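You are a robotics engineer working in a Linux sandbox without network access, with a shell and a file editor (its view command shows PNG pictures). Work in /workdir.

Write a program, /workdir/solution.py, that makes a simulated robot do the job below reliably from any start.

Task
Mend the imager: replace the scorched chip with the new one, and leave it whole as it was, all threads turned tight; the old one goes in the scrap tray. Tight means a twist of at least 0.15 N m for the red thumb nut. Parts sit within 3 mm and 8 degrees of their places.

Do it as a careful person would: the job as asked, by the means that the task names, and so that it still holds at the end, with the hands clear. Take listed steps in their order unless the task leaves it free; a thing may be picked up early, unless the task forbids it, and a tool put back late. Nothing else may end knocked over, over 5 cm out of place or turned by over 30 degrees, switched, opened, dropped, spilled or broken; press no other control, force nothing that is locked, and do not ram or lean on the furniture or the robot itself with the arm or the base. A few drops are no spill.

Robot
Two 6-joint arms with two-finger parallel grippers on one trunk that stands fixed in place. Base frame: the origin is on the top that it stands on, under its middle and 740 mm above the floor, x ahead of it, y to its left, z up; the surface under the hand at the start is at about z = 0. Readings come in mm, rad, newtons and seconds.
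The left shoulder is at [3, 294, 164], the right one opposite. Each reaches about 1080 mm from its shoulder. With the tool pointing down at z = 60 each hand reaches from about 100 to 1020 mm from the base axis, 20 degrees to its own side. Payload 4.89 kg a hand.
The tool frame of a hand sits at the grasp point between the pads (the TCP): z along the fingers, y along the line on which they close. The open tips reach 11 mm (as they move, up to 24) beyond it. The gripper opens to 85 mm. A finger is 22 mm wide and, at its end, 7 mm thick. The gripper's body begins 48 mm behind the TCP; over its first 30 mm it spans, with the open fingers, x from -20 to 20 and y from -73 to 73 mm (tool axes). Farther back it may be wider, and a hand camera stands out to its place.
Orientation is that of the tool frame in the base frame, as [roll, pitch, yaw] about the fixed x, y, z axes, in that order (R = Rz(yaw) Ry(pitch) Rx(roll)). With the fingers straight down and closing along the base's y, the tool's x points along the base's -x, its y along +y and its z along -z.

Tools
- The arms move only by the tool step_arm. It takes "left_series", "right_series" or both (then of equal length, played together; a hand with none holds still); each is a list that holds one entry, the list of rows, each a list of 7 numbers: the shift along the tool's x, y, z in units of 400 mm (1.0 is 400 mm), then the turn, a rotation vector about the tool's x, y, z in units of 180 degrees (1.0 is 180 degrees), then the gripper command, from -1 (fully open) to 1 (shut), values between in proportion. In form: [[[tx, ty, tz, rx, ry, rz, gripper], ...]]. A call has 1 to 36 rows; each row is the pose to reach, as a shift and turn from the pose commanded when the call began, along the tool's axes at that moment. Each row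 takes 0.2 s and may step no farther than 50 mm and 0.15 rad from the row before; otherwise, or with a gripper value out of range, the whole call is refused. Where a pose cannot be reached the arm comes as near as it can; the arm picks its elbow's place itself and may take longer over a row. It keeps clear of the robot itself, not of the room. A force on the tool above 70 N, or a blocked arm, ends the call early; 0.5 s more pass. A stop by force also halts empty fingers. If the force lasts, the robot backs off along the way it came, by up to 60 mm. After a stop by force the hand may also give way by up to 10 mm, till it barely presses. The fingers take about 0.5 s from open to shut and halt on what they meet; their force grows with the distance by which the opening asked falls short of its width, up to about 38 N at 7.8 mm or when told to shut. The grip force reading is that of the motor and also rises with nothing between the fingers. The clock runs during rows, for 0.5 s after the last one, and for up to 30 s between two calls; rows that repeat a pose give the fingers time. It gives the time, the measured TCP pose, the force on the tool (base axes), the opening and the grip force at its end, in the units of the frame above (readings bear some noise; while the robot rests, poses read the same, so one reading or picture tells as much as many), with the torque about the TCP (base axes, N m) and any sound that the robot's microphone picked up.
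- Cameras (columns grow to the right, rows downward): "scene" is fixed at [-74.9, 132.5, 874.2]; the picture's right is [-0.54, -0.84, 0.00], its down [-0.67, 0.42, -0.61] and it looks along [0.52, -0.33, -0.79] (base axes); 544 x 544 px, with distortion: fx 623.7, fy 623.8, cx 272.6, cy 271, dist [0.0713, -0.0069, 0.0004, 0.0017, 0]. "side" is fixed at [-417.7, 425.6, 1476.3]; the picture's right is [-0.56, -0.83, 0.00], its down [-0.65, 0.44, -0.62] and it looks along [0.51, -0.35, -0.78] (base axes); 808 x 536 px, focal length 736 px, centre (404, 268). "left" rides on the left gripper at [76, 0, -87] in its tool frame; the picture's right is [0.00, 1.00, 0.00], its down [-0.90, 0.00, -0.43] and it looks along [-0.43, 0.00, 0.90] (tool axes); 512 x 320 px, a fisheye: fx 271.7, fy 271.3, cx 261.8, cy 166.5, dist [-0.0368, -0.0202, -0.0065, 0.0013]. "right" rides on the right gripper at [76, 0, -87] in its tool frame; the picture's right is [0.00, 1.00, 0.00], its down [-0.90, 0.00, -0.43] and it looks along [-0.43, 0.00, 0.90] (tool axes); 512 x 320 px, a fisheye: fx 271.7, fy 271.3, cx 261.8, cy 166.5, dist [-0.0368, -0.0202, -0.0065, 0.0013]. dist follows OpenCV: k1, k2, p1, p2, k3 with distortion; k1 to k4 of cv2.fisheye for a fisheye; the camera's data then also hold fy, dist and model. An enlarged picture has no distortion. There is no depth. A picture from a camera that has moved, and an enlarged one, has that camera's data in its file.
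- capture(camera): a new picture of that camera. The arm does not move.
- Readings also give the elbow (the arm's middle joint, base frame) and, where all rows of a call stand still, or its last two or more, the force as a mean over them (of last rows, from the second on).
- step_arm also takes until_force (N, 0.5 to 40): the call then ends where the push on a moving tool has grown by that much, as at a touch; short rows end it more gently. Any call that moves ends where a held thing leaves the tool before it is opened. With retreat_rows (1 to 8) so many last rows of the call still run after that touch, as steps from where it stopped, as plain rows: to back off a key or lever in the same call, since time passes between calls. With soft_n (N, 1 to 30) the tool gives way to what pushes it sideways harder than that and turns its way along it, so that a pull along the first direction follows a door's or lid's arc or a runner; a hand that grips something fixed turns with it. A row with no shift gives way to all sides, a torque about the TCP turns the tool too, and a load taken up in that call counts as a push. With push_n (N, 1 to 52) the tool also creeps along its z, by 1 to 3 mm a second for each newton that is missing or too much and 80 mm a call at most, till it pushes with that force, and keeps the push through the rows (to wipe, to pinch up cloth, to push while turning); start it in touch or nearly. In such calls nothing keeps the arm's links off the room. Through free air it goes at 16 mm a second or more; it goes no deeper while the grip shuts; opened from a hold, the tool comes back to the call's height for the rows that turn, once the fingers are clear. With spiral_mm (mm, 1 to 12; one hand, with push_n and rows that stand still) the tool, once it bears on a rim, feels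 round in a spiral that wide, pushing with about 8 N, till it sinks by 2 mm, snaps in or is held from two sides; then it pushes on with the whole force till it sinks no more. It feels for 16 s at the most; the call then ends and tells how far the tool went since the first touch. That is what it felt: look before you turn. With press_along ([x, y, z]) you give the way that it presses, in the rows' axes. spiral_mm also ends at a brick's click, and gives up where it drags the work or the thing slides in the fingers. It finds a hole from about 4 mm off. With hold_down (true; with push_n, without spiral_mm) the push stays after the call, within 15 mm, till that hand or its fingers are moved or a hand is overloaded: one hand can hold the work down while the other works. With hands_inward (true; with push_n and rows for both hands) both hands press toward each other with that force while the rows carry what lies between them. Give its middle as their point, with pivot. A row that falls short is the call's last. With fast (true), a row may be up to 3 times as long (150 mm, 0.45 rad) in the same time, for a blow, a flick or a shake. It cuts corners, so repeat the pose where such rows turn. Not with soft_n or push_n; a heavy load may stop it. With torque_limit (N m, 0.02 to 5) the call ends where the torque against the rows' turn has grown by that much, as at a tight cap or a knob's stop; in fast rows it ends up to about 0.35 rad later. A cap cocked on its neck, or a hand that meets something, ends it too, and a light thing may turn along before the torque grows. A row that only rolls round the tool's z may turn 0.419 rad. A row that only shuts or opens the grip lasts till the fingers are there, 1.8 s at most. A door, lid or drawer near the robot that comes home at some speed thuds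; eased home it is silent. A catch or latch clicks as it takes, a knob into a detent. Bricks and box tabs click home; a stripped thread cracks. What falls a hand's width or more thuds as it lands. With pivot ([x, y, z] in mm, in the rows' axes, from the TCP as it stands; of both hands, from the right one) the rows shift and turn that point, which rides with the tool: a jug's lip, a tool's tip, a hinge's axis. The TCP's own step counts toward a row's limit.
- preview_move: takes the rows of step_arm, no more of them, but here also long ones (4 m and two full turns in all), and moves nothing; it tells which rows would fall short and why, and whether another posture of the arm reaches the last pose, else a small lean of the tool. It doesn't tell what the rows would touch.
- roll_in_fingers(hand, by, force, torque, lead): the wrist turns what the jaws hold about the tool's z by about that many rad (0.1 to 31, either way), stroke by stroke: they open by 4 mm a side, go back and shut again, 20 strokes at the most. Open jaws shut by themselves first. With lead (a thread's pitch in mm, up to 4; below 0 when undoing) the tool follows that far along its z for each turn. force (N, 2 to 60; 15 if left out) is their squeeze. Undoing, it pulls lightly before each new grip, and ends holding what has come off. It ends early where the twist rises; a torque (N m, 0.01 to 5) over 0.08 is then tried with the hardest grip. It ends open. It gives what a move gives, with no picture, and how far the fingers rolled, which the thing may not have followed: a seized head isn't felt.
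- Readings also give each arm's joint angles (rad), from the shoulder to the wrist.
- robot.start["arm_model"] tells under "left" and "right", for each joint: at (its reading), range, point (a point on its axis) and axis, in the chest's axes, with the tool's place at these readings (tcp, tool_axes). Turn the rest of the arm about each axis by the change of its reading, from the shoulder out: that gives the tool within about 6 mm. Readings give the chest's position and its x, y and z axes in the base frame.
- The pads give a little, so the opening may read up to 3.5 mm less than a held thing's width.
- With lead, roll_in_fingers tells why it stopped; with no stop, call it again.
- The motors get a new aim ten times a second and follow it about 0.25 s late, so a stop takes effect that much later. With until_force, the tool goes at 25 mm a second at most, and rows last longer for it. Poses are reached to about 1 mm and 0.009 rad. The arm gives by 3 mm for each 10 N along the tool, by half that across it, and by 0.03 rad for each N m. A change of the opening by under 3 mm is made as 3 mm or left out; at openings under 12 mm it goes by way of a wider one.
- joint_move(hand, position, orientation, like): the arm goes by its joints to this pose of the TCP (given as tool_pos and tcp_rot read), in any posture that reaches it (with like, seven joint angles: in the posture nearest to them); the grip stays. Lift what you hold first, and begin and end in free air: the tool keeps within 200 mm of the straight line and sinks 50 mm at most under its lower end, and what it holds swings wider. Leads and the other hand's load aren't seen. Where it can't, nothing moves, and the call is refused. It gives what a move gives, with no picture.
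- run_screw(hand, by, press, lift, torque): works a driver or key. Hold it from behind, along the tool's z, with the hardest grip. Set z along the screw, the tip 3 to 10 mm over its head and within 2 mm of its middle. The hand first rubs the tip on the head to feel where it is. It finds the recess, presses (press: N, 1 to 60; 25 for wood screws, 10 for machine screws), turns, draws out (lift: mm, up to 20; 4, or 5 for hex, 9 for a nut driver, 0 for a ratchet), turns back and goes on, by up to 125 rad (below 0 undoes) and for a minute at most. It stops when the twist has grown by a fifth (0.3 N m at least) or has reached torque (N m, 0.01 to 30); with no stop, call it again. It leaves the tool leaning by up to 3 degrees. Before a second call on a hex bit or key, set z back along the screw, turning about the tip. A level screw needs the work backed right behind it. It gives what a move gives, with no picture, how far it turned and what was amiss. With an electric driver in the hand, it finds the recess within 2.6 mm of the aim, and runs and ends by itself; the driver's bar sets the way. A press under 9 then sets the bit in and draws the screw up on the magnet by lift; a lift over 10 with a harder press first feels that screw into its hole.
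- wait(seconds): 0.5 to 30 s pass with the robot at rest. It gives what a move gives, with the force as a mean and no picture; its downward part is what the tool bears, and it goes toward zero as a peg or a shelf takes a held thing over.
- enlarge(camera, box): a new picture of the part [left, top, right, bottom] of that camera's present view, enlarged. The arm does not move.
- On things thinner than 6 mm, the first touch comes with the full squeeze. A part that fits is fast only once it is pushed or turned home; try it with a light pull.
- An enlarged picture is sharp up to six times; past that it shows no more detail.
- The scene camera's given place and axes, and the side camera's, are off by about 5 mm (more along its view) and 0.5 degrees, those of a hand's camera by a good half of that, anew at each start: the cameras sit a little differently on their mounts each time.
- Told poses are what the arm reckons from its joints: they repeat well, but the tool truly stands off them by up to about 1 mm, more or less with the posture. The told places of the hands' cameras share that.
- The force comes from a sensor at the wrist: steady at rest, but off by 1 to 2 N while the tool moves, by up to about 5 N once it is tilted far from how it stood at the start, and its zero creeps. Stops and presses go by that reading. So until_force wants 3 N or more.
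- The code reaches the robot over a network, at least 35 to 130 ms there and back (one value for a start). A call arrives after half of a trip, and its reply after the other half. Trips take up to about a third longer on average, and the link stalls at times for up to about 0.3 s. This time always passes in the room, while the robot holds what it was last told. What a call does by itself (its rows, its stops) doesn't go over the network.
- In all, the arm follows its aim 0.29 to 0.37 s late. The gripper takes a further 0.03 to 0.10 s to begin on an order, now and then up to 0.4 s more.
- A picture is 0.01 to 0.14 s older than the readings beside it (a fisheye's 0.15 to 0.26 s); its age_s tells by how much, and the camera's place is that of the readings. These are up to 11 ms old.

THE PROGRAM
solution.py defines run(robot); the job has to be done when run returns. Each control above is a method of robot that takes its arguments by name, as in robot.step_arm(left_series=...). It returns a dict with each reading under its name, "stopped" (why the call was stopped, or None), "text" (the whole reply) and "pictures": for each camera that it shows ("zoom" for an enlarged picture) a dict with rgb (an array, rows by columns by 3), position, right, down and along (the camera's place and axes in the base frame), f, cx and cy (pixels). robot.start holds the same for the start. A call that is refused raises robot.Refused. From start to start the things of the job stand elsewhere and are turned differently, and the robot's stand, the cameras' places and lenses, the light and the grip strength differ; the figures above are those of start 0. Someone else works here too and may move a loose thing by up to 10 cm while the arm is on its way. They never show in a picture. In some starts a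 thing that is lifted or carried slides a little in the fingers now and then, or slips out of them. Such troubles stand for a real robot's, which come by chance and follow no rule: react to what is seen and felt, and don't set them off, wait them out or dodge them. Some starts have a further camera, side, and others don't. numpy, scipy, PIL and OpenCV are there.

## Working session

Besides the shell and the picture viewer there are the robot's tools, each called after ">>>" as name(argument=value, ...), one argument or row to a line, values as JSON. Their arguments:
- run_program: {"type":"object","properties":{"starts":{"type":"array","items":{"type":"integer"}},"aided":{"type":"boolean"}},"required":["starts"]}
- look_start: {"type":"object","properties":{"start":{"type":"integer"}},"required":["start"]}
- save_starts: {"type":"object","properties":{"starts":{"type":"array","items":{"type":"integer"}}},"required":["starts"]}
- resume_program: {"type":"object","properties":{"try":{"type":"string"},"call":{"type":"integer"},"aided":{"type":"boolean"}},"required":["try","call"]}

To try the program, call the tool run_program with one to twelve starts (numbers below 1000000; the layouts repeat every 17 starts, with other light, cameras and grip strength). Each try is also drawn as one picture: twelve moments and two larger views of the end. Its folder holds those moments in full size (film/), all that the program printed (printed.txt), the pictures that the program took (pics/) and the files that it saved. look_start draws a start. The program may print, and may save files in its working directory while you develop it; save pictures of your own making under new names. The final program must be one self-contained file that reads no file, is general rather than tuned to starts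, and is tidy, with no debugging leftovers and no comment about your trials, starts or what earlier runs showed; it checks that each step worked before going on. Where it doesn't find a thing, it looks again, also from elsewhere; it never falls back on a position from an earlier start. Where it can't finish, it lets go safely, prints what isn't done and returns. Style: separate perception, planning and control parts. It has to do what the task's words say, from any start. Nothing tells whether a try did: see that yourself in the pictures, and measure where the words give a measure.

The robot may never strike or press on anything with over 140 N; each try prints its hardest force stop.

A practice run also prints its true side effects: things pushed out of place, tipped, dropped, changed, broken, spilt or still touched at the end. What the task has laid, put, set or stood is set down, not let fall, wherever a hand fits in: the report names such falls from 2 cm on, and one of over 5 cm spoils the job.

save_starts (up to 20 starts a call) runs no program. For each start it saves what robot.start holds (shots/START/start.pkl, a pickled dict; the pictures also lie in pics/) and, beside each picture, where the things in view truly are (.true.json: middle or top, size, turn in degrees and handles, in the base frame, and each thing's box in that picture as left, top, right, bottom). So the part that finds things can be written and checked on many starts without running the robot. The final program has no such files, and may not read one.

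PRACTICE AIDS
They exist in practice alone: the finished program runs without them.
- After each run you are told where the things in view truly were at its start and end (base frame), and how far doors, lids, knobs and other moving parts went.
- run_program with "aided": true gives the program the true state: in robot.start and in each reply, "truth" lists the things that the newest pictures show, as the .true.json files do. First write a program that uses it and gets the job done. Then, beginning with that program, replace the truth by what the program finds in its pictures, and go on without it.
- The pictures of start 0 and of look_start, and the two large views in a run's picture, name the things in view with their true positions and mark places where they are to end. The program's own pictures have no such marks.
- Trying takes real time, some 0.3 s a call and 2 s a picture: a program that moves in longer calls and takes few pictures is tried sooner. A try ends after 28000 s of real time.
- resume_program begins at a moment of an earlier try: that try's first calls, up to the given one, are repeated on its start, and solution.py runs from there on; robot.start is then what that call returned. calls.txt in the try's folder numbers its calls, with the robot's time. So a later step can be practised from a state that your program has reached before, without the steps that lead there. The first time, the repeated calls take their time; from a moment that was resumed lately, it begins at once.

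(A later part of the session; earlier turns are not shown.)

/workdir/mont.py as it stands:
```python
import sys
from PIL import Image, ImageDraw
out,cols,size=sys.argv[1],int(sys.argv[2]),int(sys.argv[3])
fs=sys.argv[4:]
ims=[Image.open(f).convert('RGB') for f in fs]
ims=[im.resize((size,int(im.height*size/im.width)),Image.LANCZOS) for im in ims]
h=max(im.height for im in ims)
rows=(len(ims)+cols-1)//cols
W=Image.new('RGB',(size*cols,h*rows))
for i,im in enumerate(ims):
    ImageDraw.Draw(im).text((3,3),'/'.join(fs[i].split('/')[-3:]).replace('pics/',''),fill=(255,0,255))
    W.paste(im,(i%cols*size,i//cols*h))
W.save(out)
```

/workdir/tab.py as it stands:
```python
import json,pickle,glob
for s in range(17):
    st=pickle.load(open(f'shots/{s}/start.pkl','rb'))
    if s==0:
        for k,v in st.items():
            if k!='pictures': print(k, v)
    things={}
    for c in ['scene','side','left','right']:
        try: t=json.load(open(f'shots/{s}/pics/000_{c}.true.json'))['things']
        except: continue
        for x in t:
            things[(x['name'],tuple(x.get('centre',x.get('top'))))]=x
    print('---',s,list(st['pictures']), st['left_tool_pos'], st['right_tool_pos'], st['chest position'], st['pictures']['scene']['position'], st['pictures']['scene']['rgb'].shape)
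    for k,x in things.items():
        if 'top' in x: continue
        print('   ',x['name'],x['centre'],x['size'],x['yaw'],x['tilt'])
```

```bash
cd /workdir; cat src/00_head.py src/10_geometry.py src/30_view.py; cat runs/009_start0/printed.txt | head -80
```

```text
"""Mend the imager: swap its scorched chip for the new one and put it together again."""

import itertools
from dataclasses import dataclass, field

import cv2
import numpy as np
from numpy.linalg import inv
from scipy import ndimage
from scipy.optimize import least_squares
from scipy.spatial.transform import Rotation

# --------------------------------------------------------------------------------------
# Geometry: poses are 4 x 4 matrices, lengths are mm, angles are rad
# --------------------------------------------------------------------------------------

UP = np.array([0.0, 0.0, 1.0])


def unit(vector):
    return np.asarray(vector, float) / np.linalg.norm(vector)


def wrapped(angle, period=2 * np.pi):
    return (angle + period / 2) % period - period / 2


def pose(place=(0, 0, 0), turn=(0, 0, 0)):
    """A pose from a place and either a rotation vector or a rotation matrix."""
    matrix = np.eye(4)
    turn = np.asarray(turn, float)
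    matrix[:3, :3] = turn if turn.ndim == 2 else cv2.Rodrigues(turn)[0]
    matrix[:3, 3] = place
    return matrix


def level(x, y, z, yaw):
    return pose((x, y, z), (0, 0, yaw))


def shifted(matrix, by):
    return pose(by) @ matrix


def raised(matrix, by):
    return shifted(matrix, by * UP)


def apply(matrix, points):
    return np.asarray(points, float) @ matrix[:3, :3].T + matrix[:3, 3]


def yaw_of(matrix):
    return np.arctan2(matrix[1, 0], matrix[0, 0])


def tilt_of(matrix):
    """The angle between a pose's z axis and the vertical."""
    return np.arccos(np.clip(matrix[2, 2], -1, 1))


def turn_of(matrix):
    return Rotation.from_matrix(matrix[:3, :3]).as_rotvec()


def swing(start, end):
    """The shortest rotation vector that takes one direction to another."""
    axis = np.cross(start, end)
    sine = np.linalg.norm(axis)
    return axis * np.arctan2(sine, np.dot(start, end)) / sine if sine > 1e-9 else np.zeros(3)


def apart(first, second):
    """The level distance between two poses."""
    return np.linalg.norm(first[:2, 3] - second[:2, 3])


class Shape:
    """A rigid thing made of boxes and upright drums, with the edges that a camera can see.

    A box is (x, y, length, width, bottom, top) and a drum is (x, y, radius, bottom, top).
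    Rings (x, y, z, radius) and frames (x, y, z, length, width) are outlines on level faces.
    """

    SPACING = 1.5

    def __init__(self, boxes=(), drums=(), rings=(), frames=()):
        self.boxes = [(np.array([x - l / 2, y - w / 2, z0]), np.array([x + l / 2, y + w / 2, z1]))
                      for x, y, l, w, z0, z1 in boxes]
        self.drums = list(drums)
        lines = [self._ring(*ring) for ring in rings]
        lines += [self._ring(x, y, z, r) for x, y, r, z0, z1 in drums for z in (z0, z1)]
        outlines = list(frames) + [(x, y, z, l, w) for x, y, l, w, z0, z1 in boxes for z in (z0, z1)]
        for x, y, z, l, w in outlines:
            corners = [(x + i * l / 2, y + j * w / 2, z) for i, j in ((1, 1), (-1, 1), (-1, -1), (1, -1))]
            lines += [self._line(corners[k - 1], corners[k]) for k in range(4)]
        for x, y, l, w, z0, z1 in boxes:
            if z1 - z0 > 4:
                lines += [self._line((x + i * l / 2, y + j * w / 2, z0), (x + i * l / 2, y + j * w / 2, z1))
                          for i in (1, -1) for j in (1, -1)]
        self.lines = np.vstack(lines)

    def _line(self, start, end):
        start, end = np.array(start, float), np.array(end, float)
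        count = max(1, round(np.linalg.norm(end - start) / self.SPACING))
        share = (np.arange(count)[:, None] + 0.5) / count
        return np.hstack([start + share * (end - start), np.tile(unit(end - start), (count, 1))])

    def _ring(self, x, y, z, radius):
        angle = np.linspace(0, 2 * np.pi, max(20, round(2 * np.pi * radius / self.SPACING)), endpoint=False)
        cos, sin, flat = np.cos(angle), np.sin(angle), np.zeros_like(angle)
        return np.column_stack([x + radius * cos, y + radius * sin, flat + z, -sin, cos, flat])

    def hides(self, points, eye, margin=-0.15):
        """Which points this shape, grown by the margin, hides from the eye (all in its own frame)."""
        ray = eye - points
        ray[np.abs(ray) < 1e-9] = 1e-9
        hidden = np.zeros(len(points), bool)
        for low, high in self.boxes:
            first, second = (low - margin - points) / ray, (high + margin - points) / ray
            enter, leave = np.minimum(first, second).max(1), np.maximum(first, second).min(1)
            hidden |= np.maximum(enter, 0) < np.minimum(leave, 1)
        for x, y, radius, bottom, top in self.drums:
            offset = points[:, :2] - (x, y)
            square = (ray[:, :2] ** 2).sum(1)
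            middle = -(offset * ray[:, :2]).sum(1) / square
            half = np.sqrt(np.maximum(middle ** 2 - ((offset ** 2).sum(1) - (radius + margin) ** 2) / square, 0))
            first, second = (bottom - margin - points[:, 2]) / ray[:, 2], (top + margin - points[:, 2]) / ray[:, 2]
            enter = np.maximum(middle - half, np.minimum(first, second))
            leave = np.minimum(middle + half, np.maximum(first, second))
            hidden |= np.maximum(enter, 0) < np.minimum(leave, 1)
        return hidden

    def edges_seen_from(self, eye):
        """Points on the visible edges, and the edges' directions there."""
        lines = [self.lines]
        for x, y, radius, bottom, top in self.drums:
            away = np.hypot(eye[0] - x, eye[1] - y)
            if away > 2 * radius:
                for side in (1, -1):
                    angle = np.arctan2(eye[1] - y, eye[0] - x) + side * np.arccos(radius / away)
                    limb = (x + radius * np.cos(angle), y + radius * np.sin(angle))
                    lines.append(self._line((*limb, bottom), (*limb, top)))
        lines = np.vstack(lines)
        lines = lines[~self.hides(lines[:, :3], eye)]
        return lines[:, :3], lines[:, 3:]

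    def hulls(self):
        """The corners of each of its convex pieces."""
        pieces = [np.array(list(itertools.product(*zip(low, high)))) for low, high in self.boxes]
        pieces += [np.vstack([self._ring(x, y, z, r)[:, :3] for z in (z0, z1)]) for x, y, r, z0, z1 in self.drums]
        return pieces

    def corners(self):
        return np.vstack(self.hulls())


# --------------------------------------------------------------------------------------
# Perception: pictures, and fitting shapes to their edges
# --------------------------------------------------------------------------------------


def sample(image, pixels):
    pixels = np.asarray(pixels, np.float32)
    return cv2.remap(image, pixels[..., 0], pixels[..., 1], cv2.INTER_LINEAR)


def fingers(gap):
    """The fingers and their links at an opening, in the tool frame, as far as they block the view."""
    tip = tip_reach(gap)
    return Shape(boxes=[box for side in (1, -1) for box in (
        (0, side * (gap / 2 + 4), 22, 8, tip - 38, tip),
        (0, side * (gap / 2 + 10), 24, 8, tip - 38, tip - 12),
        (0, side * (gap / 2 + 16), 38, 30, tip - 70, tip - 36))] + [(0, 0, 44, 130, -80, -42)])


class View:
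    """An undistorted picture of the hand camera, with where the hand stood and how wide it was open."""

    def __init__(self, picture, tool, gap, mount):
        self.rgb = picture["rgb"]
        self.focal = picture["f"]
        self.centre = np.array([picture["cx"], picture["cy"]])
        axes = np.column_stack([picture["right"], picture["down"], picture["along"]])
        self.told = pose(picture["position"], Rotation.from_matrix(axes).as_matrix())
        self.tool, self.fingers = tool, fingers(gap)
        self.remount(mount)
        smooth = cv2.GaussianBlur(self.rgb.astype(np.float32), (0, 0), 0.9)
        self.slopes = [cv2.Sobel(smooth, cv2.CV_32F, 1 - k, k, scale=1 / 8) for k in (0, 1)]
        self.grain = max(0.25, np.median(np.sqrt((self.slopes[0] ** 2 + self.slopes[1] ** 2).sum(2))))

    def remount(self, mount):
        """Correct the camera's told pose by how it truly sits on its mount."""
        self.camera = self.told @ mount
        self.eye = self.camera[:3, 3]

    def project(self, points):
        seen = (points - self.eye) @ self.camera[:3, :3]
        return self.focal * seen[..., :2] / np.maximum(seen[..., 2:], 1.0) + self.centre

    def cast(self, pixel, height):
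        """The point at a height that a pixel shows."""
        ray = self.camera[:3, :3] @ np.append((np.asarray(pixel) - self.centre) / self.focal, 1)
        return self.eye + ray * (height - self.eye[2]) / ray[2]

    def shows(self, points, others=()):
        """Which points are in the picture, hidden neither by the fingers nor by other (shape, pose) things."""
        pixels = self.project(points)
        shown = ((pixels > 3) & (pixels < np.array(self.rgb.shape[1::-1]) - 4)).all(1)
        for shape, where in [(self.fingers, self.tool), *others]:
            back = inv(where)
            shown[shown] = ~shape.hides(apply(back, points[shown]), apply(back, self.eye), margin=0.4)
        return shown

    def match(self, shape, where, reach, others=()):
        """Seek each visible edge of a shape in the picture, up to so many pixels to either side.

        Gives the edge points (shape frame), their normals in the picture, where along these the
        picture's edge lies, how far that is from the shape's edge, and its clearness (0 to 1).
        """
        points, ways = shape.edges_seen_from(apply(inv(where), self.eye))
        shown = self.shows(apply(where, points), others)
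        points, ways = points[shown], ways[shown]
        if not len(points):
            return points, np.zeros((0, 2)), np.zeros(0), np.zeros(0), np.zeros(0)
        pixels = self.project(apply(where, points))
        along = self.project(apply(where, points + 0.1 * ways)) - pixels
        normals = along[:, ::-1] * (1, -1) / np.maximum(np.linalg.norm(along, axis=1, keepdims=True), 1e-9)
        steps = np.arange(-reach - 0.5, reach + 0.51, 0.5)
        probes = pixels[:, None] + steps[:, None] * normals[:, None]
        by_x, by_y = (sample(slope, probes) for slope in self.slopes)
        nx, ny = normals[:, 0, None, None], normals[:, 1, None, None]
        across, askew = ((by_x * nx + by_y * ny) ** 2).sum(2), ((by_x * ny - by_y * nx) ** 2).sum(2)
        strength = np.sqrt(np.maximum(across - 3 * askew, 0))
        before, here, after = strength[:, :-2], strength[:, 1:-1], strength[:, 2:]
        clear = (here >= before) * (here > after) * here ** 2 / (here ** 2 + (3 * self.grain) ** 2)
        merit = clear * here ** 0.25 * np.exp(-(steps[1:-1] / reach) ** 2)
        best = (np.arange(len(points)), merit.argmax(1))
        bend = np.minimum(before[best] - 2 * here[best] + after[best], -1e-6)
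        offsets = steps[1:-1][best[1]] + np.clip(0.25 * (before[best] - after[best]) / bend, -0.25, 0.25)
        return points, normals, (pixels * normals).sum(1) + offsets, offsets, clear[best]


def adjust(views, things, spread, others=(), reaches=(9, 6, 4, 3, 2)):
    """Find the numbers that best lay shapes on the edges in the views.

    things(numbers) gives the (shape, pose) pairs; spread tells how far each number may well be from 0.
    """
    spread = np.asarray(spread, float)
    scaled = np.zeros(len(spread))
    for reach in reaches:
        placed = things(scaled * spread)
        matches = [(k, view, view.match(*thing, reach, [*others, *placed[:k], *placed[k + 1:]]))
                   for view in views for k, thing in enumerate(placed)]

        def misses(trial):
            moved = things(trial * spread)
            return np.concatenate([(view.project(apply(moved[k][1], points)) * normals).sum(1) - goal
                                   for k, view, (points, normals, goal, _, _) in matches])

        clear = np.concatenate([match[4] for _, _, match in matches])
        for _ in range(3):
            miss = misses(scaled)
            slopes = np.column_stack([(misses(scaled + step) - miss) / 1e-3 for step in 1e-3 * np.eye(len(spread))])
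            weights = 0.3 * clear / (1 + (miss / (0.3 * reach)) ** 2)
            scaled -= np.linalg.solve(slopes.T @ (weights[:, None] * slopes) + np.eye(len(spread)),
                                      slopes.T @ (weights * miss) + scaled)
    return scaled * spread


def agreement(views, shape, where, others=()):
    """The share of a shape's visible edges that the views bear out."""
    matches = [view.match(shape, where, 2, others) for view in views]
    merit = np.concatenate([clear * (np.abs(offsets) < 1.6) for _, _, _, offsets, clear in matches])
    return merit.sum() / max(len(merit), 40 * len(views))


[145, -86] right hand would fall short: row 12 (row 12: joint 6 at its end (1 is at the shoulder); short by 1.0 mm and 0.75 rad; another posture of the arm reaches the last pose)
[100, -50] right hand would fall short: row 12 (row 12: joint 6 at its end (1 is at the shoulder); short by 2.0 mm and 0.908 rad; another posture of the arm reaches the last pose)
[60, -30] right hand would fall short: row 2, 3, 4, 5, 6, 7, 12 (row 2: the arm would meet the robot's body; short by 51.0 mm and 0.0 rad; another posture of the arm reaches the last pose)
0 0 [ 342.5 -100.3   95.8] -> [ 342.5 -100.3   96.2] [ 0.  -1.4  2.8]
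1 0 [ 342.5 -100.6   95.6] -> [ 342.8 -100.5   96.1] [ 0.3 -0.5  2.7]
1.6 0 [ 343.4 -101.    95.7] -> [ 343.5 -100.9   96.1] [ 0.  -0.8  2.6]
2.3 0 [ 344.5 -100.6   95.5] -> [ 344.6 -100.5   95.9] [ 0.  -0.7  2.5]
-1 0 [ 342.8 -100.5   95.9] -> [ 342.3 -100.    96.4] [ 1.3 -1.5  2.3]
-1.6 0 [ 340.5 -101.    95.8] -> [ 340.7 -100.9   96.3] [-0.5 -1.2  2.2]
-2.3 0 [ 339.5 -100.2   95.5] -> [ 339.6 -100.2   96. ] [ 0.4 -1.1  2.8]
0 1 [340.2 -99.7  95.7] -> [340.7 -99.5  96.2] [-0.6 -1.2  3.2]
0 1.6 [342.3 -99.4  95.8] -> [342.5 -99.3  96.3] [ 0.6 -0.8  2.4]
0 2.3 [342.7 -98.4  95.6] -> [342.9 -98.6  96.1] [ 0.  -0.8  2.5]
0 -1 [342.1 -99.7  95.7] -> [342.1 -99.8  96.2] [ 0.2 -0.9  2.7]
0 -1.6 [ 342.8 -102.3   95.6] -> [ 342.8 -102.2   96.1] [-0.1 -0.9  2.4]
0 -2.3 [ 342.  -103.    95.6] -> [ 342.2 -102.9   96.1] [ 0.  -1.   2.5]
0 0 [ 342.  -101.9   95.7] -> [ 342.2 -101.8   96.2] [-0.1 -0.9  2.6]
      T scorched chip [342.0, -100.0, 57.0] -90.0 0 [52.0, 62.0]
0 0 [342.1 -99.8 123.9] -> [342.4 -99.6  96.2] [ 0.3 -0.9  0.8]
1.5 0 [ 343.9 -101.1  123.8] -> [ 344.1 -100.9   96.1] [ 0.4 -1.   0.7]
2.5 0 [ 343.9 -100.9  123.6] -> [ 344.4 -101.    96.2] [ 0.5 -0.6  0.7]
3.5 0 [ 345.6 -100.6  123.2] -> [ 345.6 -100.7   96.2] [ 0.2 -0.3  0.7]
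0 1.5 [341.8 -98.6 123.7] -> [342.  -98.5  96.4] [ 0.5 -0.6  0.9]
0 2.5 [342.4 -97.5 123.4] -> [342.1 -98.2  96.1] [-0.3 -0.8  0.6]
0 3.5 [343.  -97.2 124.1] -> [342.9 -97.   96.3] [ 0.7 -0.8  0.4]
0 -2.5 [ 341.6 -102.7  123.5] -> [ 341.8 -102.7   96. ] [ 0.6 -0.7  0.3]
0 0 [ 341.9 -100.3  124.2] -> [ 342.2 -100.3   96.1] [ 0.7 -0.6  0.7]
      T contact frame [343.0, -99.0, 66.0] -90.0 0 [62.0, 70.0]
```

```bash
cd /workdir; python3 mont.py pics/m.png 2 512 runs/009_start0/v_02_held_chip.png runs/009_start0/v_03_seat.png runs/009_start0/v_04_held_frame.png runs/009_start0/v_05_frame.png; tail -30 runs/009_start0/calls.txt | cut -c1-200; sed -n 195,215p runs/009_start0/calls.txt | cut -c1-220
```

```text
269 455.7 s step_arm
270 457.4 s step_arm
271 458.5 s step_arm
272 461.0 s step_arm
273 462.7 s step_arm
274 463.8 s step_arm
275 466.3 s step_arm
276 468.1 s step_arm
277 469.2 s step_arm
278 471.7 s step_arm
279 473.4 s step_arm
280 474.5 s step_arm
281 477.1 s step_arm
282 478.8 s step_arm
283 479.9 s step_arm
284 482.4 s step_arm
285 484.1 s step_arm
286 485.2 s step_arm
287 487.7 s step_arm
288 489.4 s step_arm
289 490.6 s step_arm
290 493.1 s step_arm
291 494.8 s step_arm
292 495.9 s step_arm
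293 498.4 s step_arm
294 500.1 s step_arm
295 502.6 s step_arm
296 504.1 s step_arm
297 505.4 s step_arm
298 505.5 s enlarge
195 353.1 s enlarge
196 356.6 s step_arm
197 356.7 s enlarge
198 358.6 s step_arm
199 358.7 s enlarge
200 361.5 s step_arm
201 363.2 s step_arm
202 365.9 s step_arm
203 366.0 s enlarge
204 368.1 s step_arm
205 368.2 s enlarge
206 370.9 s step_arm
207 371.0 s preview_move
208 371.1 s preview_move
209 371.4 s preview_move
210 373.3 s step_arm
211 374.8 s step_arm
212 376.7 s step_arm
213 378.2 s step_arm
214 380.6 s step_arm
215 380.6 s enlarge
```

View /workdir/pics/m.png

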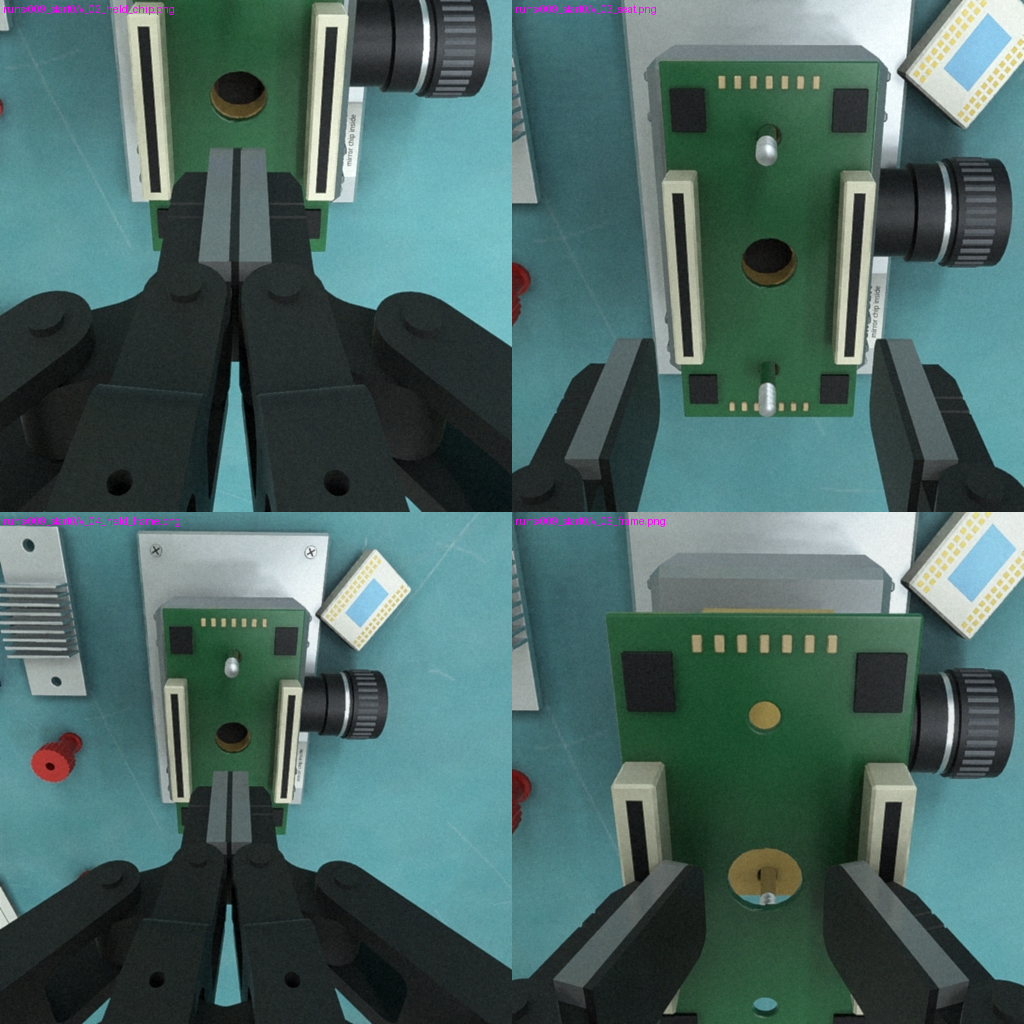

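View /workdir/runs/009_start0/film.png

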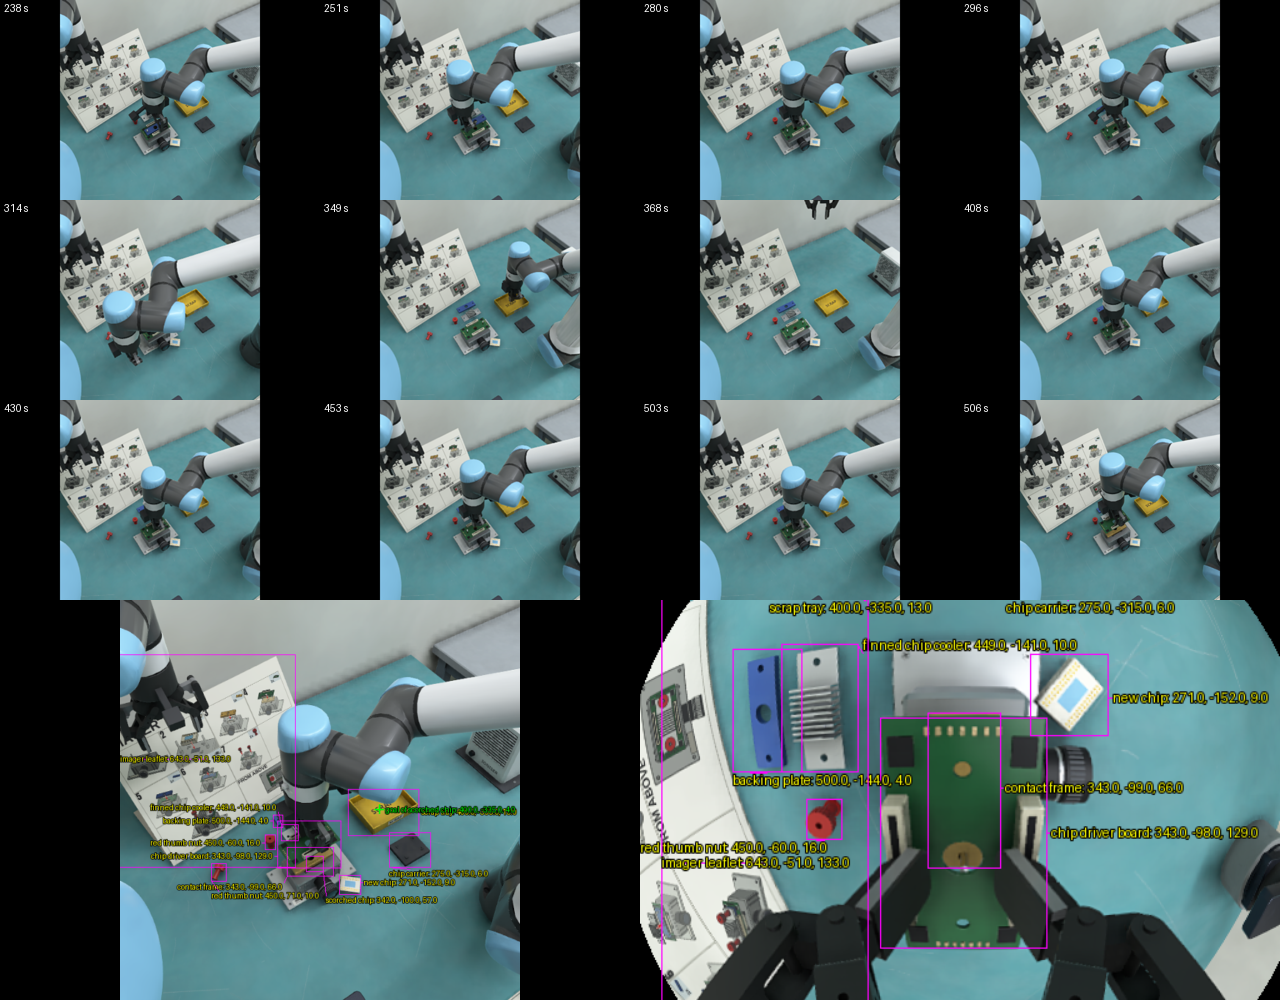

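```bash
cd /workdir; cat dev/e4.py; echo ------; cat dev/e5.py; echo -----; python3 tab.py | cut -c1-200; cat shots/0/pics/*scene*.true.json 2>/dev/null | head -c 3000; ls shots/0
```

```text
def views(robot,a,tag,z,yaws=(np.pi,np.pi/2,3*np.pi/2)):
    for y in yaws:
        turn_to(a,np.array([342,-100,z]),y,85); snap(robot,a,tag)
def run(robot):
    a=Arm(robot,'right'); a.grip=1.
    setdown(a,(450,-20),45,2*np.pi,40); a.go(a.cp+[0,0,70])
    unscrew(a,(342,-137))
    setdown(a,(450,-60),45,2*np.pi,40); a.go(a.cp+[0,0,70])
    views(robot,a,'cooler',150.)
    turn_to(a,np.array([342,-100,150.]),3*np.pi/2,50); a.go([342,-100,108.5]); r=a.go(gap=0,hold=3); say('grip cooler',r)
    r=a.go([342,-100,140],step=4,until_force=10); say('lift',r); r=snap(robot,a,'held_cooler',(130,60,390,320)); tr(r,('cooler',))
    a.go([342,-100,160]); setdown(a,(450,-140),28.5,3*np.pi/2,50); a.go(a.cp+[0,0,70])
    views(robot,a,'plate',130.)
    r=snap(robot,a,'scene',(210,280,310,380),'scene'); tr(r,('',))
------
def views(robot,a,tag,z,yaws=(np.pi,np.pi/2,3*np.pi/2)):
    for y in yaws:
        turn_to(a,np.array([342,-100,z]),y,85); snap(robot,a,tag)
def lift(robot,a,name,xy,z,open_,to,zt):
    turn_to(a,np.array([*xy,150.]),3*np.pi/2,open_); a.go([*xy,z+12]); r=a.go([*xy,z],until_force=5,step=4); say('at '+name,r)
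    r=a.go(gap=0,hold=3); say('grip '+name,r)
    r=a.go([*xy,z+45],step=4,until_force=10); r=a.go(hold=3); say('lift',r); r=snap(robot,a,'held_'+name,(130,40,410,320)); tr(r,(name,))
    a.go([*xy,160]); setdown(a,to,zt,3*np.pi/2,open_); a.go(a.cp+[0,0,80]); r=snap(robot,a,'put_'+name); tr(r,(name,))
def run(robot):
    a=Arm(robot,'right')
    lift(robot,a,'plate',(342,-100+43.),99.,40,(500,-100),27)
    views(robot,a,'board',125.)
    lift(robot,a,'board',(342,-100.),92.,72,(330,50),22)
    views(robot,a,'frame',125.)
    lift(robot,a,'frame',(342,-100.),86.5,52,(240,50),24.5)
    views(robot,a,'chip',125.)
    lift(robot,a,'scorched',(342,-100.),79.,48,(400,-335),31)
    views(robot,a,'seat',125.)
    r=snap(robot,a,'scene',(210,280,310,380),'scene'); tr(r,('',))
-----
stopped None
text clock: 0.0
left_tool_pos: [559.3, 45.5, 315.6]
left_tcp_rot: [3.142, 0.0, 3.141]
left_wrist_force: [0.0, 0.2, 0.1]
left_torque: [-0.03, 0.0, 0.0]
left_finger_gap: 85.1
left_finger_force: 0.1
left_joint angles: [0.428, 0.281, 0.0, 1.326, 1.607, 1.571, 0.428]
left_elbow: [163.9, 365.0, 572.0]
right_tool_pos: [423.9, -446.7, 335.2]
right_tcp_rot: [-3.14, 0.0, 3.14]
right_wrist_force: [0.0, 0.1, -0.1]
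right_torque: [-0.01, 0.0, 0.0]
right_finger_gap: 85.1
right_finger_force: 0.0
right_joint angles: [-0.449, -0.367, 0.0, 1.895, 1.529, 1.573, -0.447]
right_elbow: [-73.8, -347.9, 561.0]
chest position: [-0.1, 0.1, 164.0]
chest axes: [[1.0, 0.0, 0.0], [0.0, 1.0, 0.0], [0.0, 0.0, 1.0]]
clock 0.0
left_tool_pos [559.3, 45.5, 315.6]
left_tcp_rot [3.142, 0.0, 3.141]
left_wrist_force [0.0, 0.2, 0.1]
left_torque [-0.03, 0.0, 0.0]
left_finger_gap 85.1
left_finger_force 0.1
left_joint angles [0.428, 0.281, 0.0, 1.326, 1.607, 1.571, 0.428]
left_elbow [163.9, 365.0, 572.0]
right_tool_pos [423.9, -446.7, 335.2]
right_tcp_rot [-3.14, 0.0, 3.14]
right_wrist_force [0.0, 0.1, -0.1]
right_torque [-0.01, 0.0, 0.0]
right_finger_gap 85.1
right_finger_force 0.0
right_joint angles [-0.449, -0.367, 0.0, 1.895, 1.529, 1.573, -0.447]
right_elbow [-73.8, -347.9, 561.0]
chest position [-0.1, 0.1, 164.0]
chest axes [[1.0, 0.0, 0.0], [0.0, 1.0, 0.0], [0.0, 0.0, 1.0]]
arm_model {'left': {'at': [0.42743, 0.28135, 0.00017, 1.32662, 1.6078, 1.57062, 0.42761], 'range': [[-2.96706, 2.96706], [-1.65806, 1.95477], [0.0, 0.0], [0.03491, 2.86234], [-1.15192, 4.76475], [-2.9
--- 0 ['scene', 'right', 'left', 'side'] [559.3, 45.5, 315.6] [423.9, -446.7, 335.2] [-0.1, 0.1, 164.0] [-74.9 132.5 874.2] (544, 544, 3)
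    new chip [271.0, -152.0, 9.0] [42.0, 32.0, 10.0] 52.0 10
    chip driver board [342.0, -100.0, 76.0] [112.0, 56.0, 13.0] -90.0 0
    backing plate [342.0, -100.0, 76.0] [90.0, 28.0, 8.0] -90.0 0
    finned chip cooler [342.0, -100.0, 90.0] [92.0, 34.0, 20.0] -90.0 0
    red thumb nut [342.0, -63.0, 101.0] [23.0, 23.0, 32.0] -90.0 0
    red thumb nut [342.0, -137.0, 101.0] [23.0, 23.0, 32.0] -90.0 0
    imager leaflet [643.0, -51.0, 133.0] [420.0, 193.0, 265.0] -82.0 0
    scrap tray [400.0, -335.0, 13.0] [130.0, 100.0, 25.0] -90.0 0
    chip carrier [275.0, -315.0, 6.0] [70.0, 60.0, 11.0] -90.0 0
--- 1 ['scene', 'right', 'left', 'side'] [561.0, -21.7, 307.6] [484.0, -639.2, 366.3] [-0.0, -0.1, 164.1] [-257.3 -196.1  837.1] (544, 544, 3)
    new chip [344.0, -358.0, 5.0] [42.0, 32.0, 10.0] -83.0 0
    chip driver board [171.0, -112.0, 76.0] [112.0, 56.0, 13.0] -45.0 0
    backing plate [171.0, -112.0, 76.0] [90.0, 28.0, 8.0] -45.0 0
    finned chip cooler [171.0, -112.0, 90.0] [92.0, 34.0, 20.0] -45.0 0
    red thumb nut [145.0, -86.0, 101.0] [23.0, 23.0, 32.0] -45.0 0
    red thumb nut [197.0, -138.0, 101.0] [23.0, 23.0, 32.0] -45.0 0
    imager leaflet [363.0, 44.0, 133.0] [420.0, 193.0, 265.0] -52.0 0
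    scrap tray [378.0, -237.0, 13.0] [130.0, 100.0, 25.0] -45.0 0
--- 2 ['scene', 'right', 'left', 'side'] [383.4, 282.2, 271.2] [454.0, -552.4, 331.4] [-0.1, 0.0, 163.8] [-356.5  -91.7  851.7] (544, 544, 3)
    new chip [132.0, -237.0, 5.0] [42.0, 32.0, 10.0] 117.0 0
    chip driver board [242.0, -112.0, 76.0] [112.0, 56.0, 13.0] -45.0 0
    backing plate [242.0, -112.0, 76.0] [90.0, 28.0, 8.0] -45.0 0
    finned chip cooler [242.0, -112.0, 90.0] [92.0, 34.0, 20.0] -45.0 0
    red thumb nut [216.0, -86.0, 101.0] [23.0, 23.0, 32.0] -45.0 0
    red thumb nut [268.0, -138.0, 101.0] [23.0, 23.0, 32.0] -45.0 0
    scorched chip [242.0, -112.0, 57.0] [42.0, 32.0, 10.0] -45.0 0
    imager leaflet [306.0, 77.0, 133.0] [420.0, 193.0, 265.0] -41.0 0
    chip carrier [346.0, -311.0, 6.0] [70.0, 60.0, 11.0] -45.0 0
--- 3 ['scene', 'right', 'left', 'side'] [470.3, -64.7, 304.8] [653.4, -282.1, 303.8] [-0.0, 0.2, 164.0] [ 448.7 -853.4  737. ] (544, 544, 3)
    new chip [174.0, -108.0, 10.0] [42.0, 32.0, 10.0] 105.0 12
    chip driver board [242.0, -182.0, 76.0] [112.0, 56.0, 13.0] -45.0 0
    backing plate [242.0, -182.0, 76.0] [90.0, 28.0, 8.0] -45.0 0
    finned chip cooler [242.0, -182.0, 90.0] [92.0, 34.0, 20.0] -45.0 0
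    red thumb nut [216.0, -156.0, 101.0] [23.0, 23.0, 32.0] -45.0 0
    red thumb nut [268.0, -209.0, 101.0] [23.0, 23.0, 32.0] -45.0 0
    imager leaflet [360.0, 95.0, 133.0] [420.0, 193.0, 265.0] -37.0 0
    scrap tray [449.0, -308.0, 13.0] [130.0, 100.0, 25.0] -45.0 0
    chip carrier [346.0, -382.0, 6.0] [70.0, 60.0, 11.0] -45.0 0
--- 4 ['scene', 'right', 'left', 'side'] [561.4, 1.7, 316.4] [508.1, -426.2, 330.9] [-0.0, 0.2, 163.9] [ 672.1 -533.8  877.4] (544, 544, 3)
    new chip [179.0, -55.0, 5.0] [42.0, 32.0, 10.0] 63.0 0
    chip driver board [342.0, -100.0, 76.0] [112.0, 56.0, 13.0] -90.0 0
    backing plate [342.0, -100.0, 76.0] [90.0, 28.0, 8.0] -90.0 0
    finned chip cooler [342.0, -100.0, 90.0] [92.0, 34.0, 20.0] -90.0 0
    red thumb nut [342.0, -63.0, 101.0] [23.0, 23.0, 32.0] -90.0 0
    red thumb nut [342.0, -137.0, 101.0] [23.0, 23.0, 32.0] -90.0 0
    imager leaflet [616.0, 36.0, 133.0] [420.0, 193.0, 265.0] -98.0 0
    scrap tray [388.0, -273.0, 13.0] [130.0, 100.0, 25.0] -112.0 0
    chip carrier [275.0, -315.0, 6.0] [70.0, 60.0, 11.0] -90.0 0
--- 5 ['scene', 'right', 'left', 'side'] [468.0, -79.0, 367.3] [653.3, -281.7, 271.8] [-0.0, -0.1, 164.0] [  504.1 -1135.4  1056.8] (544, 544, 3)
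    new chip [109.0, -293.0, 5.0] [42.0, 32.0, 10.0] 121.0 0
    chip driver board [206.0, -147.0, 76.0] [112.0, 56.0, 13.0] -45.0 0
    backing plate [206.0, -147.0, 76.0] [90.0, 28.0, 8.0] -45.0 0
    finned chip cooler [206.0, -147.0, 90.0] [92.0, 34.0, 20.0] -45.0 0
    red thumb nut [180.0, -121.0, 101.0] [23.0, 23.0, 32.0] -45.0 0
    red thumb nut [233.0, -173.0, 101.0] [23.0, 23.0, 32.0] -45.0 0
    scrap tray [414.0, -272.0, 13.0] [130.0, 100.0, 25.0] -45.0 0
    imager leaflet [261.0, 85.0, 133.0] [420.0, 193.0, 265.0] -31.0 0
    chip carrier [311.0, -346.0, 6.0] [70.0, 60.0, 11.0] -45.0 0
--- 6 ['scene', 'right', 'left', 'side'] [384.3, 281.5, 272.5] [653.2, -282.0, 272.0] [0.2, -0.0, 164.1] [  255.7 -1041.    681.7] (544, 544, 3)
    new chip [250.0, -391.0, 11.0] [42.0, 32.0, 10.0] 85.0 13
    chip driver board [242.0, -112.0, 76.0] [112.0, 56.0, 13.0] -45.0 0
    backing plate [242.0, -112.0, 76.0] [90.0, 28.0, 8.0] -45.0 0
    finned chip cooler [242.0, -112.0, 90.0] [92.0, 34.0, 20.0] -45.0 0
    red thumb nut [216.0, -86.0, 101.0] [23.0, 23.0, 32.0] -45.0 0
    red thumb nut [268.0, -138.0, 101.0] [23.0, 23.0, 32.0] -45.0 0
    scorched chip [242.0, -112.0, 57.0] [42.0, 32.0, 10.0] -45.0 0
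    imager leaflet [478.0, 73.0, 133.0] [420.0, 193.0, 265.0] -52.0 0
    scrap tray [449.0, -237.0, 13.0] [130.0, 100.0, 25.0] -45.0 0
--- 7 ['scene', 'right', 'left', 'side'] [560.7, -24.6, 304.5] [424.9, -523.2, 293.5] [-0.0, 0.1, 164.0] [ 958.1 -632.2 1090.1] (544, 544, 3)
    new chip [254.0, -403.0, 5.0] [42.0, 32.0, 10.0] 146.0 0
    chip driver board [242.0, -182.0, 76.0] [112.0, 56.0, 13.0] -45.0 0
    backing plate [242.0, -182.0, 76.0] [90.0, 28.0, 8.0] -45.0 0
    finned chip cooler [242.0, -182.0, 90.0] [92.0, 34.0, 20.0] -45.0 0
    red thumb nut [216.0, -156.0, 101.0] [23.0, 23.0, 32.0] -45.0 0
    red thumb nut [268.0, -209.0, 101.0] [23.0, 23.0, 32.0] -45.0 0
    scorched chip [242.0, -182.0, 57.0] [42.0, 32.0, 10.0] -45.0 0
    imager leaflet [377.0, 33.0, 133.0] [420.0, 193.0, 265.0] -46.0 0
    chip carrier [346.0, -382.0, 6.0] [70.0, 60.0, 11.0] -45.0 0
    scrap tray [387.0, -264.0, 13.0] [130.0, 100.0, 25.0] -32.0 0
--- 8 ['scene', 'right', 'left', 'side'] [474.1, -20.1, 281.9] [516.8, -605.0, 370.1] [0.2, 0.1, 164.1] [152.3 347.2 762.8] (544, 544, 3)
    new chip [123.0, -272.0, 5.0] [42.0, 32.0, 10.0] 160.0 0
    contact frame [206.0, -147.0, 66.0] [90.0, 36.0, 8.0] -45.0 0
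    chip driver board [206.0, -147.0, 76.0] [112.0, 56.0, 13.0] -45.0 0
    backing plate [206.0, -147.0, 76.0] [90.0, 28.0, 8.0] -45.0 0
    finned chip cooler [206.0, -147.0, 90.0] [92.0, 34.0, 20.0] -45.0 0
    red thumb nut [180.0, -121.0, 101.0] [23.0, 23.0, 32.0] -45.0 0
    red thumb nut [233.0, -173.0, 101.0] [23.0, 23.0, 32.0] -45.0 0
    scorched chip [206.0, -147.0, 57.0] [42.0, 32.0, 10.0] -45.0 0
    imager leaflet [443.0, 13.0, 133.0] [420.0, 193.0, 265.0] -59.0 0
    scrap tray [414.0, -272.0, 13.0] [130.0, 100.0, 25.0] -45.0 0
--- 9 ['scene', 'right', 'left', 'side'] [472.8, -48.9, 332.5] [407.7, -603.6, 343.2] [-0.0, -0.2, 164.0] [ 668.  -803.2  758.1] (544, 544, 3)
    new chip [222.0, -331.0, 5.0] [42.0, 32.0, 10.0] 100.0 0
    chip driver board [242.0, -182.0, 76.0] [112.0, 56.0, 13.0] -45.0 0
    backing plate [242.0, -182.0, 76.0] [90.0, 28.0, 8.0] -45.0 0
    finned chip cooler [242.0, -182.0, 90.0] [92.0, 34.0, 20.0] -45.0 0
    red thumb nut [216.0, -156.0, 101.0] [23.0, 23.0, 32.0] -45.0 0
    red thumb nut [268.0, -209.0, 101.0] [23.0, 23.0, 32.0] -45.0 0
    imager leaflet [398.0, 57.0, 133.0] [420.0, 193.0, 265.0] -32.0 0
    chip carrier [346.0, -382.0, 6.0] [70.0, 60.0, 11.0] -45.0 0
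    scrap tray [449.0, -308.0, 13.0] [130.0, 100.0, 25.0] -45.0 0
--- 10 ['scene', 'right', 'left', 'side'] [473.3, -34.7, 294.4] [388.3, -538.1, 378.2] [-0.1, 0.1, 164.0] [-267.3  -86.4  770.4] (544, 544, 3)
    new chip [114.0, -267.0, 5.0] [42.0, 32.0, 10.0] 64.0 0
    chip driver board [171.0, -112.0, 76.0] [112.0, 56.0, 13.0] -45.0 0
    backing plate [171.0, -112.0, 76.0] [90.0, 28.0, 8.0] -45.0 0
    finned chip cooler [171.0, -112.0, 90.0] [92.0, 34.0, 20.0] -45.0 0
    red thumb nut [145.0, -86.0, 101.0] [23.0, 23.0, 32.0] -45.0 0
    red thumb nut [197.0, -138.0, 101.0] [23.0, 23.0, 32.0] -45.0 0
    imager leaflet [422.0, 23.0, 133.0] [420.0, 193.0, 265.0] -35.0 0
    scrap tray [378.0, -237.0, 13.0] [130.0, 100.0, 25.0] -45.0 0
    chip carrier [276.0, -311.0, 6.0] [70.0, 60.0, 11.0] -45.0 0
--- 11 ['scene', 'right', 'left', 'side'] [473.4, -33.4, 382.9] [496.5, -627.9, 303.9] [-0.2, 0.1, 164.3] [1075.4 -572.2 1122.7] (544, 544, 3)
    new chip [411.0, -457.0, 5.0] [42.0, 32.0, 10.0] 115.0 0
    chip driver board [242.0, -182.0, 76.0] [112.0, 56.0, 13.0] -45.0 0
    backing plate [242.0, -182.0, 76.0] [90.0, 28.0, 8.0] -45.0 0
    finned chip cooler [242.0, -182.0, 90.0] [92.0, 34.0, 20.0] -45.0 0
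    red thumb nut [216.0, -156.0, 101.0] [23.0, 23.0, 32.0] -45.0 0
    red thumb nut [268.0, -209.0, 101.0] [23.0, 23.0, 32.0] -45.0 0
    imager leaflet [302.0, 49.0, 133.0] [420.0, 193.0, 265.0] -51.0 0
    chip carrier [346.0, -382.0, 6.0] [70.0, 60.0, 11.0] -45.0 0
    scrap tray [449.0, -308.0, 13.0] [130.0, 100.0, 25.0] -45.0 0
--- 12 ['scene', 'right', 'left', 'side'] [473.8, -30.3, 386.5] [433.6, -529.3, 324.1] [0.1, -0.2, 164.0] [ 966.  -465.5 1147. ] (544, 544, 3)
    new chip [234.0, -338.0, 5.0] [42.0, 32.0, 10.0] -101.0 0
    chip driver board [242.0, -182.0, 76.0] [112.0, 56.0, 13.0] -45.0 0
    backing plate [242.0, -182.0, 76.0] [90.0, 28.0, 8.0] -45.0 0
    finned chip cooler [242.0, -182.0, 90.0] [92.0, 34.0, 20.0] -45.0 0
    red thumb nut [216.0, -156.0, 101.0] [23.0, 23.0, 32.0] -45.0 0
    red thumb nut [268.0, -209.0, 101.0] [23.0, 23.0, 32.0] -45.0 0
    chip carrier [346.0, -382.0, 6.0] [70.0, 60.0, 11.0] -45.0 0
    imager leaflet [305.0, 86.0, 133.0] [420.0, 193.0, 265.0] -46.0 0
    scrap tray [449.0, -308.0, 13.0] [130.0, 100.0, 25.0] -45.0 0
--- 13 ['scene', 'right', 'left', 'side'] [470.2, -64.5, 334.0] [379.8, -501.4, 309.4] [-0.0, 0.1, 164.2] [ 762.1 -990.3  932.9] (544, 544, 3)
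    new chip [214.0, -385.0, 5.0] [42.0, 32.0, 10.0] -41.0 0
    chip driver board [242.0, -182.0, 76.0] [112.0, 56.0, 13.0] -45.0 0
    backing plate [242.0, -182.0, 76.0] [90.0, 28.0, 8.0] -45.0 0
    finned chip cooler [242.0, -182.0, 90.0] [92.0, 34.0, 20.0] -45.0 0
    red thumb nut [216.0, -156.0, 101.0] [23.0, 23.0, 32.0] -45.0 0
    red thumb nut [268.0, -209.0, 101.0] [23.0, 23.0, 32.0] -45.0 0
    imager leaflet [324.0, 52.0, 133.0] [420.0, 193.0, 265.0] -26.0 0
    chip carrier [346.0, -382.0, 6.0] [70.0, 60.0, 11.0] -45.0 0
    scrap tray [449.0, -308.0, 13.0] [130.0, 100.0, 25.0] -45.0 0
--- 14 ['scene', 'right', 'left', 'side'] [560.7, -18.1, 308.4] [388.7, -489.0, 351.4] [0.1, 0.2, 164.0] [-454.  -294.5  600.4] (544, 544, 3)
    new chip [231.0, -198.0, 10.0] [42.0, 32.0, 10.0] 98.0 11
    chip driver board [171.0, -112.0, 76.0] [112.0, 56.0, 13.0] -45.0 0
    backing plate [171.0, -112.0, 76.0] [90.0, 28.0, 8.0] -45.0 0
    finned chip cooler [171.0, -112.0, 90.0] [92.0, 34.0, 20.0] -45.0 0
    red thumb nut [145.0, -86.0, 101.0] [23.0, 23.0, 32.0] -45.0 0
    red thumb nut [197.0, -138.0, 101.0] [23.0, 23.0, 32.0] -45.0 0
    scorched chip [171.0, -112.0, 57.0] [42.0, 32.0, 10.0] -45.0 0
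    imager leaflet [391.0, 53.0, 133.0] [420.0, 193.0, 265.0] -39.0 0
    chip carrier [276.0, -311.0, 6.0] [70.0, 60.0, 11.0] -45.0 0
--- 15 ['scene', 'right', 'left', 'side'] [387.8, -22.3, 347.0] [392.0, -454.1, 292.9] [0.0, -0.0, 164.0] [ -49.7  547.2 1112.7] (544, 544, 3)
    new chip [224.0, -259.0, 11.0] [42.0, 32.0, 10.0] 21.0 15
    chip driver board [342.0, -100.0, 76.0] [112.0, 56.0, 13.0] -90.0 0
    backing plate [342.0, -100.0, 76.0] [90.0, 28.0, 8.0] -90.0 0
    finned chip cooler [342.0, -100.0, 90.0] [92.0, 34.0, 20.0] -90.0 0
    red thumb nut [342.0, -63.0, 101.0] [23.0, 23.0, 32.0] -90.0 0
    red thumb nut [342.0, -137.0, 101.0] [23.0, 23.0, 32.0] -90.0 0
    scrap tray [374.0, -315.0, 13.0] [130.0, 100.0, 25.0] -90.0 0
    imager leaflet [617.0, -101.0, 133.0] [420.0, 193.0, 265.0] -109.0 0
    chip carrier [263.0, -260.0, 6.0] [70.0, 60.0, 11.0] -85.0 0
--- 16 ['scene', 'right', 'left', 'side'] [553.4, -92.1, 328.6] [387.0, -451.1, 383.4] [0.0, 0.1, 164.0] [1123.  -704.8 1421.8] (544, 544, 3)
    new chip [436.0, -447.0, 5.0] [42.0, 32.0, 10.0] 3.0 0
    contact frame [242.0, -182.0, 66.0] [90.0, 36.0, 8.0] -45.0 0
    chip driver board [242.0, -182.0, 76.0] [112.0, 56.0, 13.0] -45.0 0
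    backing plate [242.0, -182.0, 76.0] [90.0, 28.0, 8.0] -45.0 0
    finned chip cooler [242.0, -182.0, 90.0] [92.0, 34.0, 20.0] -45.0 0
    red thumb nut [216.0, -156.0, 101.0] [23.0, 23.0, 32.0] -45.0 0
    red thumb nut [268.0, -209.0, 101.0] [23.0, 23.0, 32.0] -45.0 0
    scorched chip [242.0, -182.0, 57.0] [42.0, 32.0, 10.0] -45.0 0
    imager leaflet [329.0, 14.0, 133.0] [420.0, 193.0, 265.0] -57.0 0
    chip carrier [346.0, -382.0, 6.0] [70.0, 60.0, 11.0] -45.0 0
    scrap tray [449.0, -308.0, 13.0] [130.0, 100.0, 25.0] -45.0 0
{"time_s": 0.0, "things": [{"name": "new chip", "centre": [271.0, -152.0, 9.0], "size": [42.0, 32.0, 10.0], "yaw": 52.0, "tilt": 10, "foot_top_z": [0.0, 19.0], "box": [298, 374, 327, 400]}, {"name": "chip driver board", "centre": [342.0, -100.0, 76.0], "size": [112.0, 56.0, 13.0], "yaw": -90.0, "tilt": 0, "foot_top_z": [70.0, 83.0], "box": [218, 323, 300, 382]}, {"name": "backing plate", "centre": [342.0, -100.0, 76.0], "size": [90.0, 28.0, 8.0], "yaw": -90.0, "tilt": 0, "foot_top_z": [72.0, 80.0], "box": [229, 341, 289, 370]}, {"name": "finned chip cooler", "centre": [342.0, -100.0, 90.0], "size": [92.0, 34.0, 20.0], "yaw": -90.0, "tilt": 0, "foot_top_z": [80.0, 100.0], "box": [227, 325, 291, 369]}, {"name": "red thumb nut", "centre": [342.0, -63.0, 101.0], "size": [23.0, 23.0, 32.0], "yaw": -90.0, "tilt": 0, "foot_top_z": [85.0, 117.0], "box": [228, 338, 245, 361]}, {"name": "red thumb nut", "centre": [342.0, -137.0, 101.0], "size": [23.0, 23.0, 32.0], "yaw": -90.0, "tilt": 0, "foot_top_z": [85.0, 117.0], "box": [272, 315, 288, 337]}, {"name": "scrap tray", "top": [400.0, -335.0, 4.0], "size": [120.0, 90.0], "yaw": -90.0}, {"name": "imager leaflet", "centre": [643.0, -51.0, 133.0], "size": [420.0, 193.0, 265.0], "yaw": -82.0, "tilt": 0,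 "foot_top_z": [0.0, 265.0], "box": [-2, 74, 273, 363]}, {"name": "scrap tray", "centre": [400.0, -335.0, 13.0], "size": [130.0, 100.0, 25.0], "yaw": -90.0, "tilt": 0, "foot_top_z": [0.0, 25.0], "box": [310, 241, 406, 320]}, {"name": "chip carrier", "centre": [275.0, -315.0, 6.0], "size": [70.0, 60.0, 11.0], "yaw": -90.0, "tilt": 0, "foot_top_z": [0.0, 11.0], "box": [366, 316, 420, 363]}]}pics
start.pkl
```

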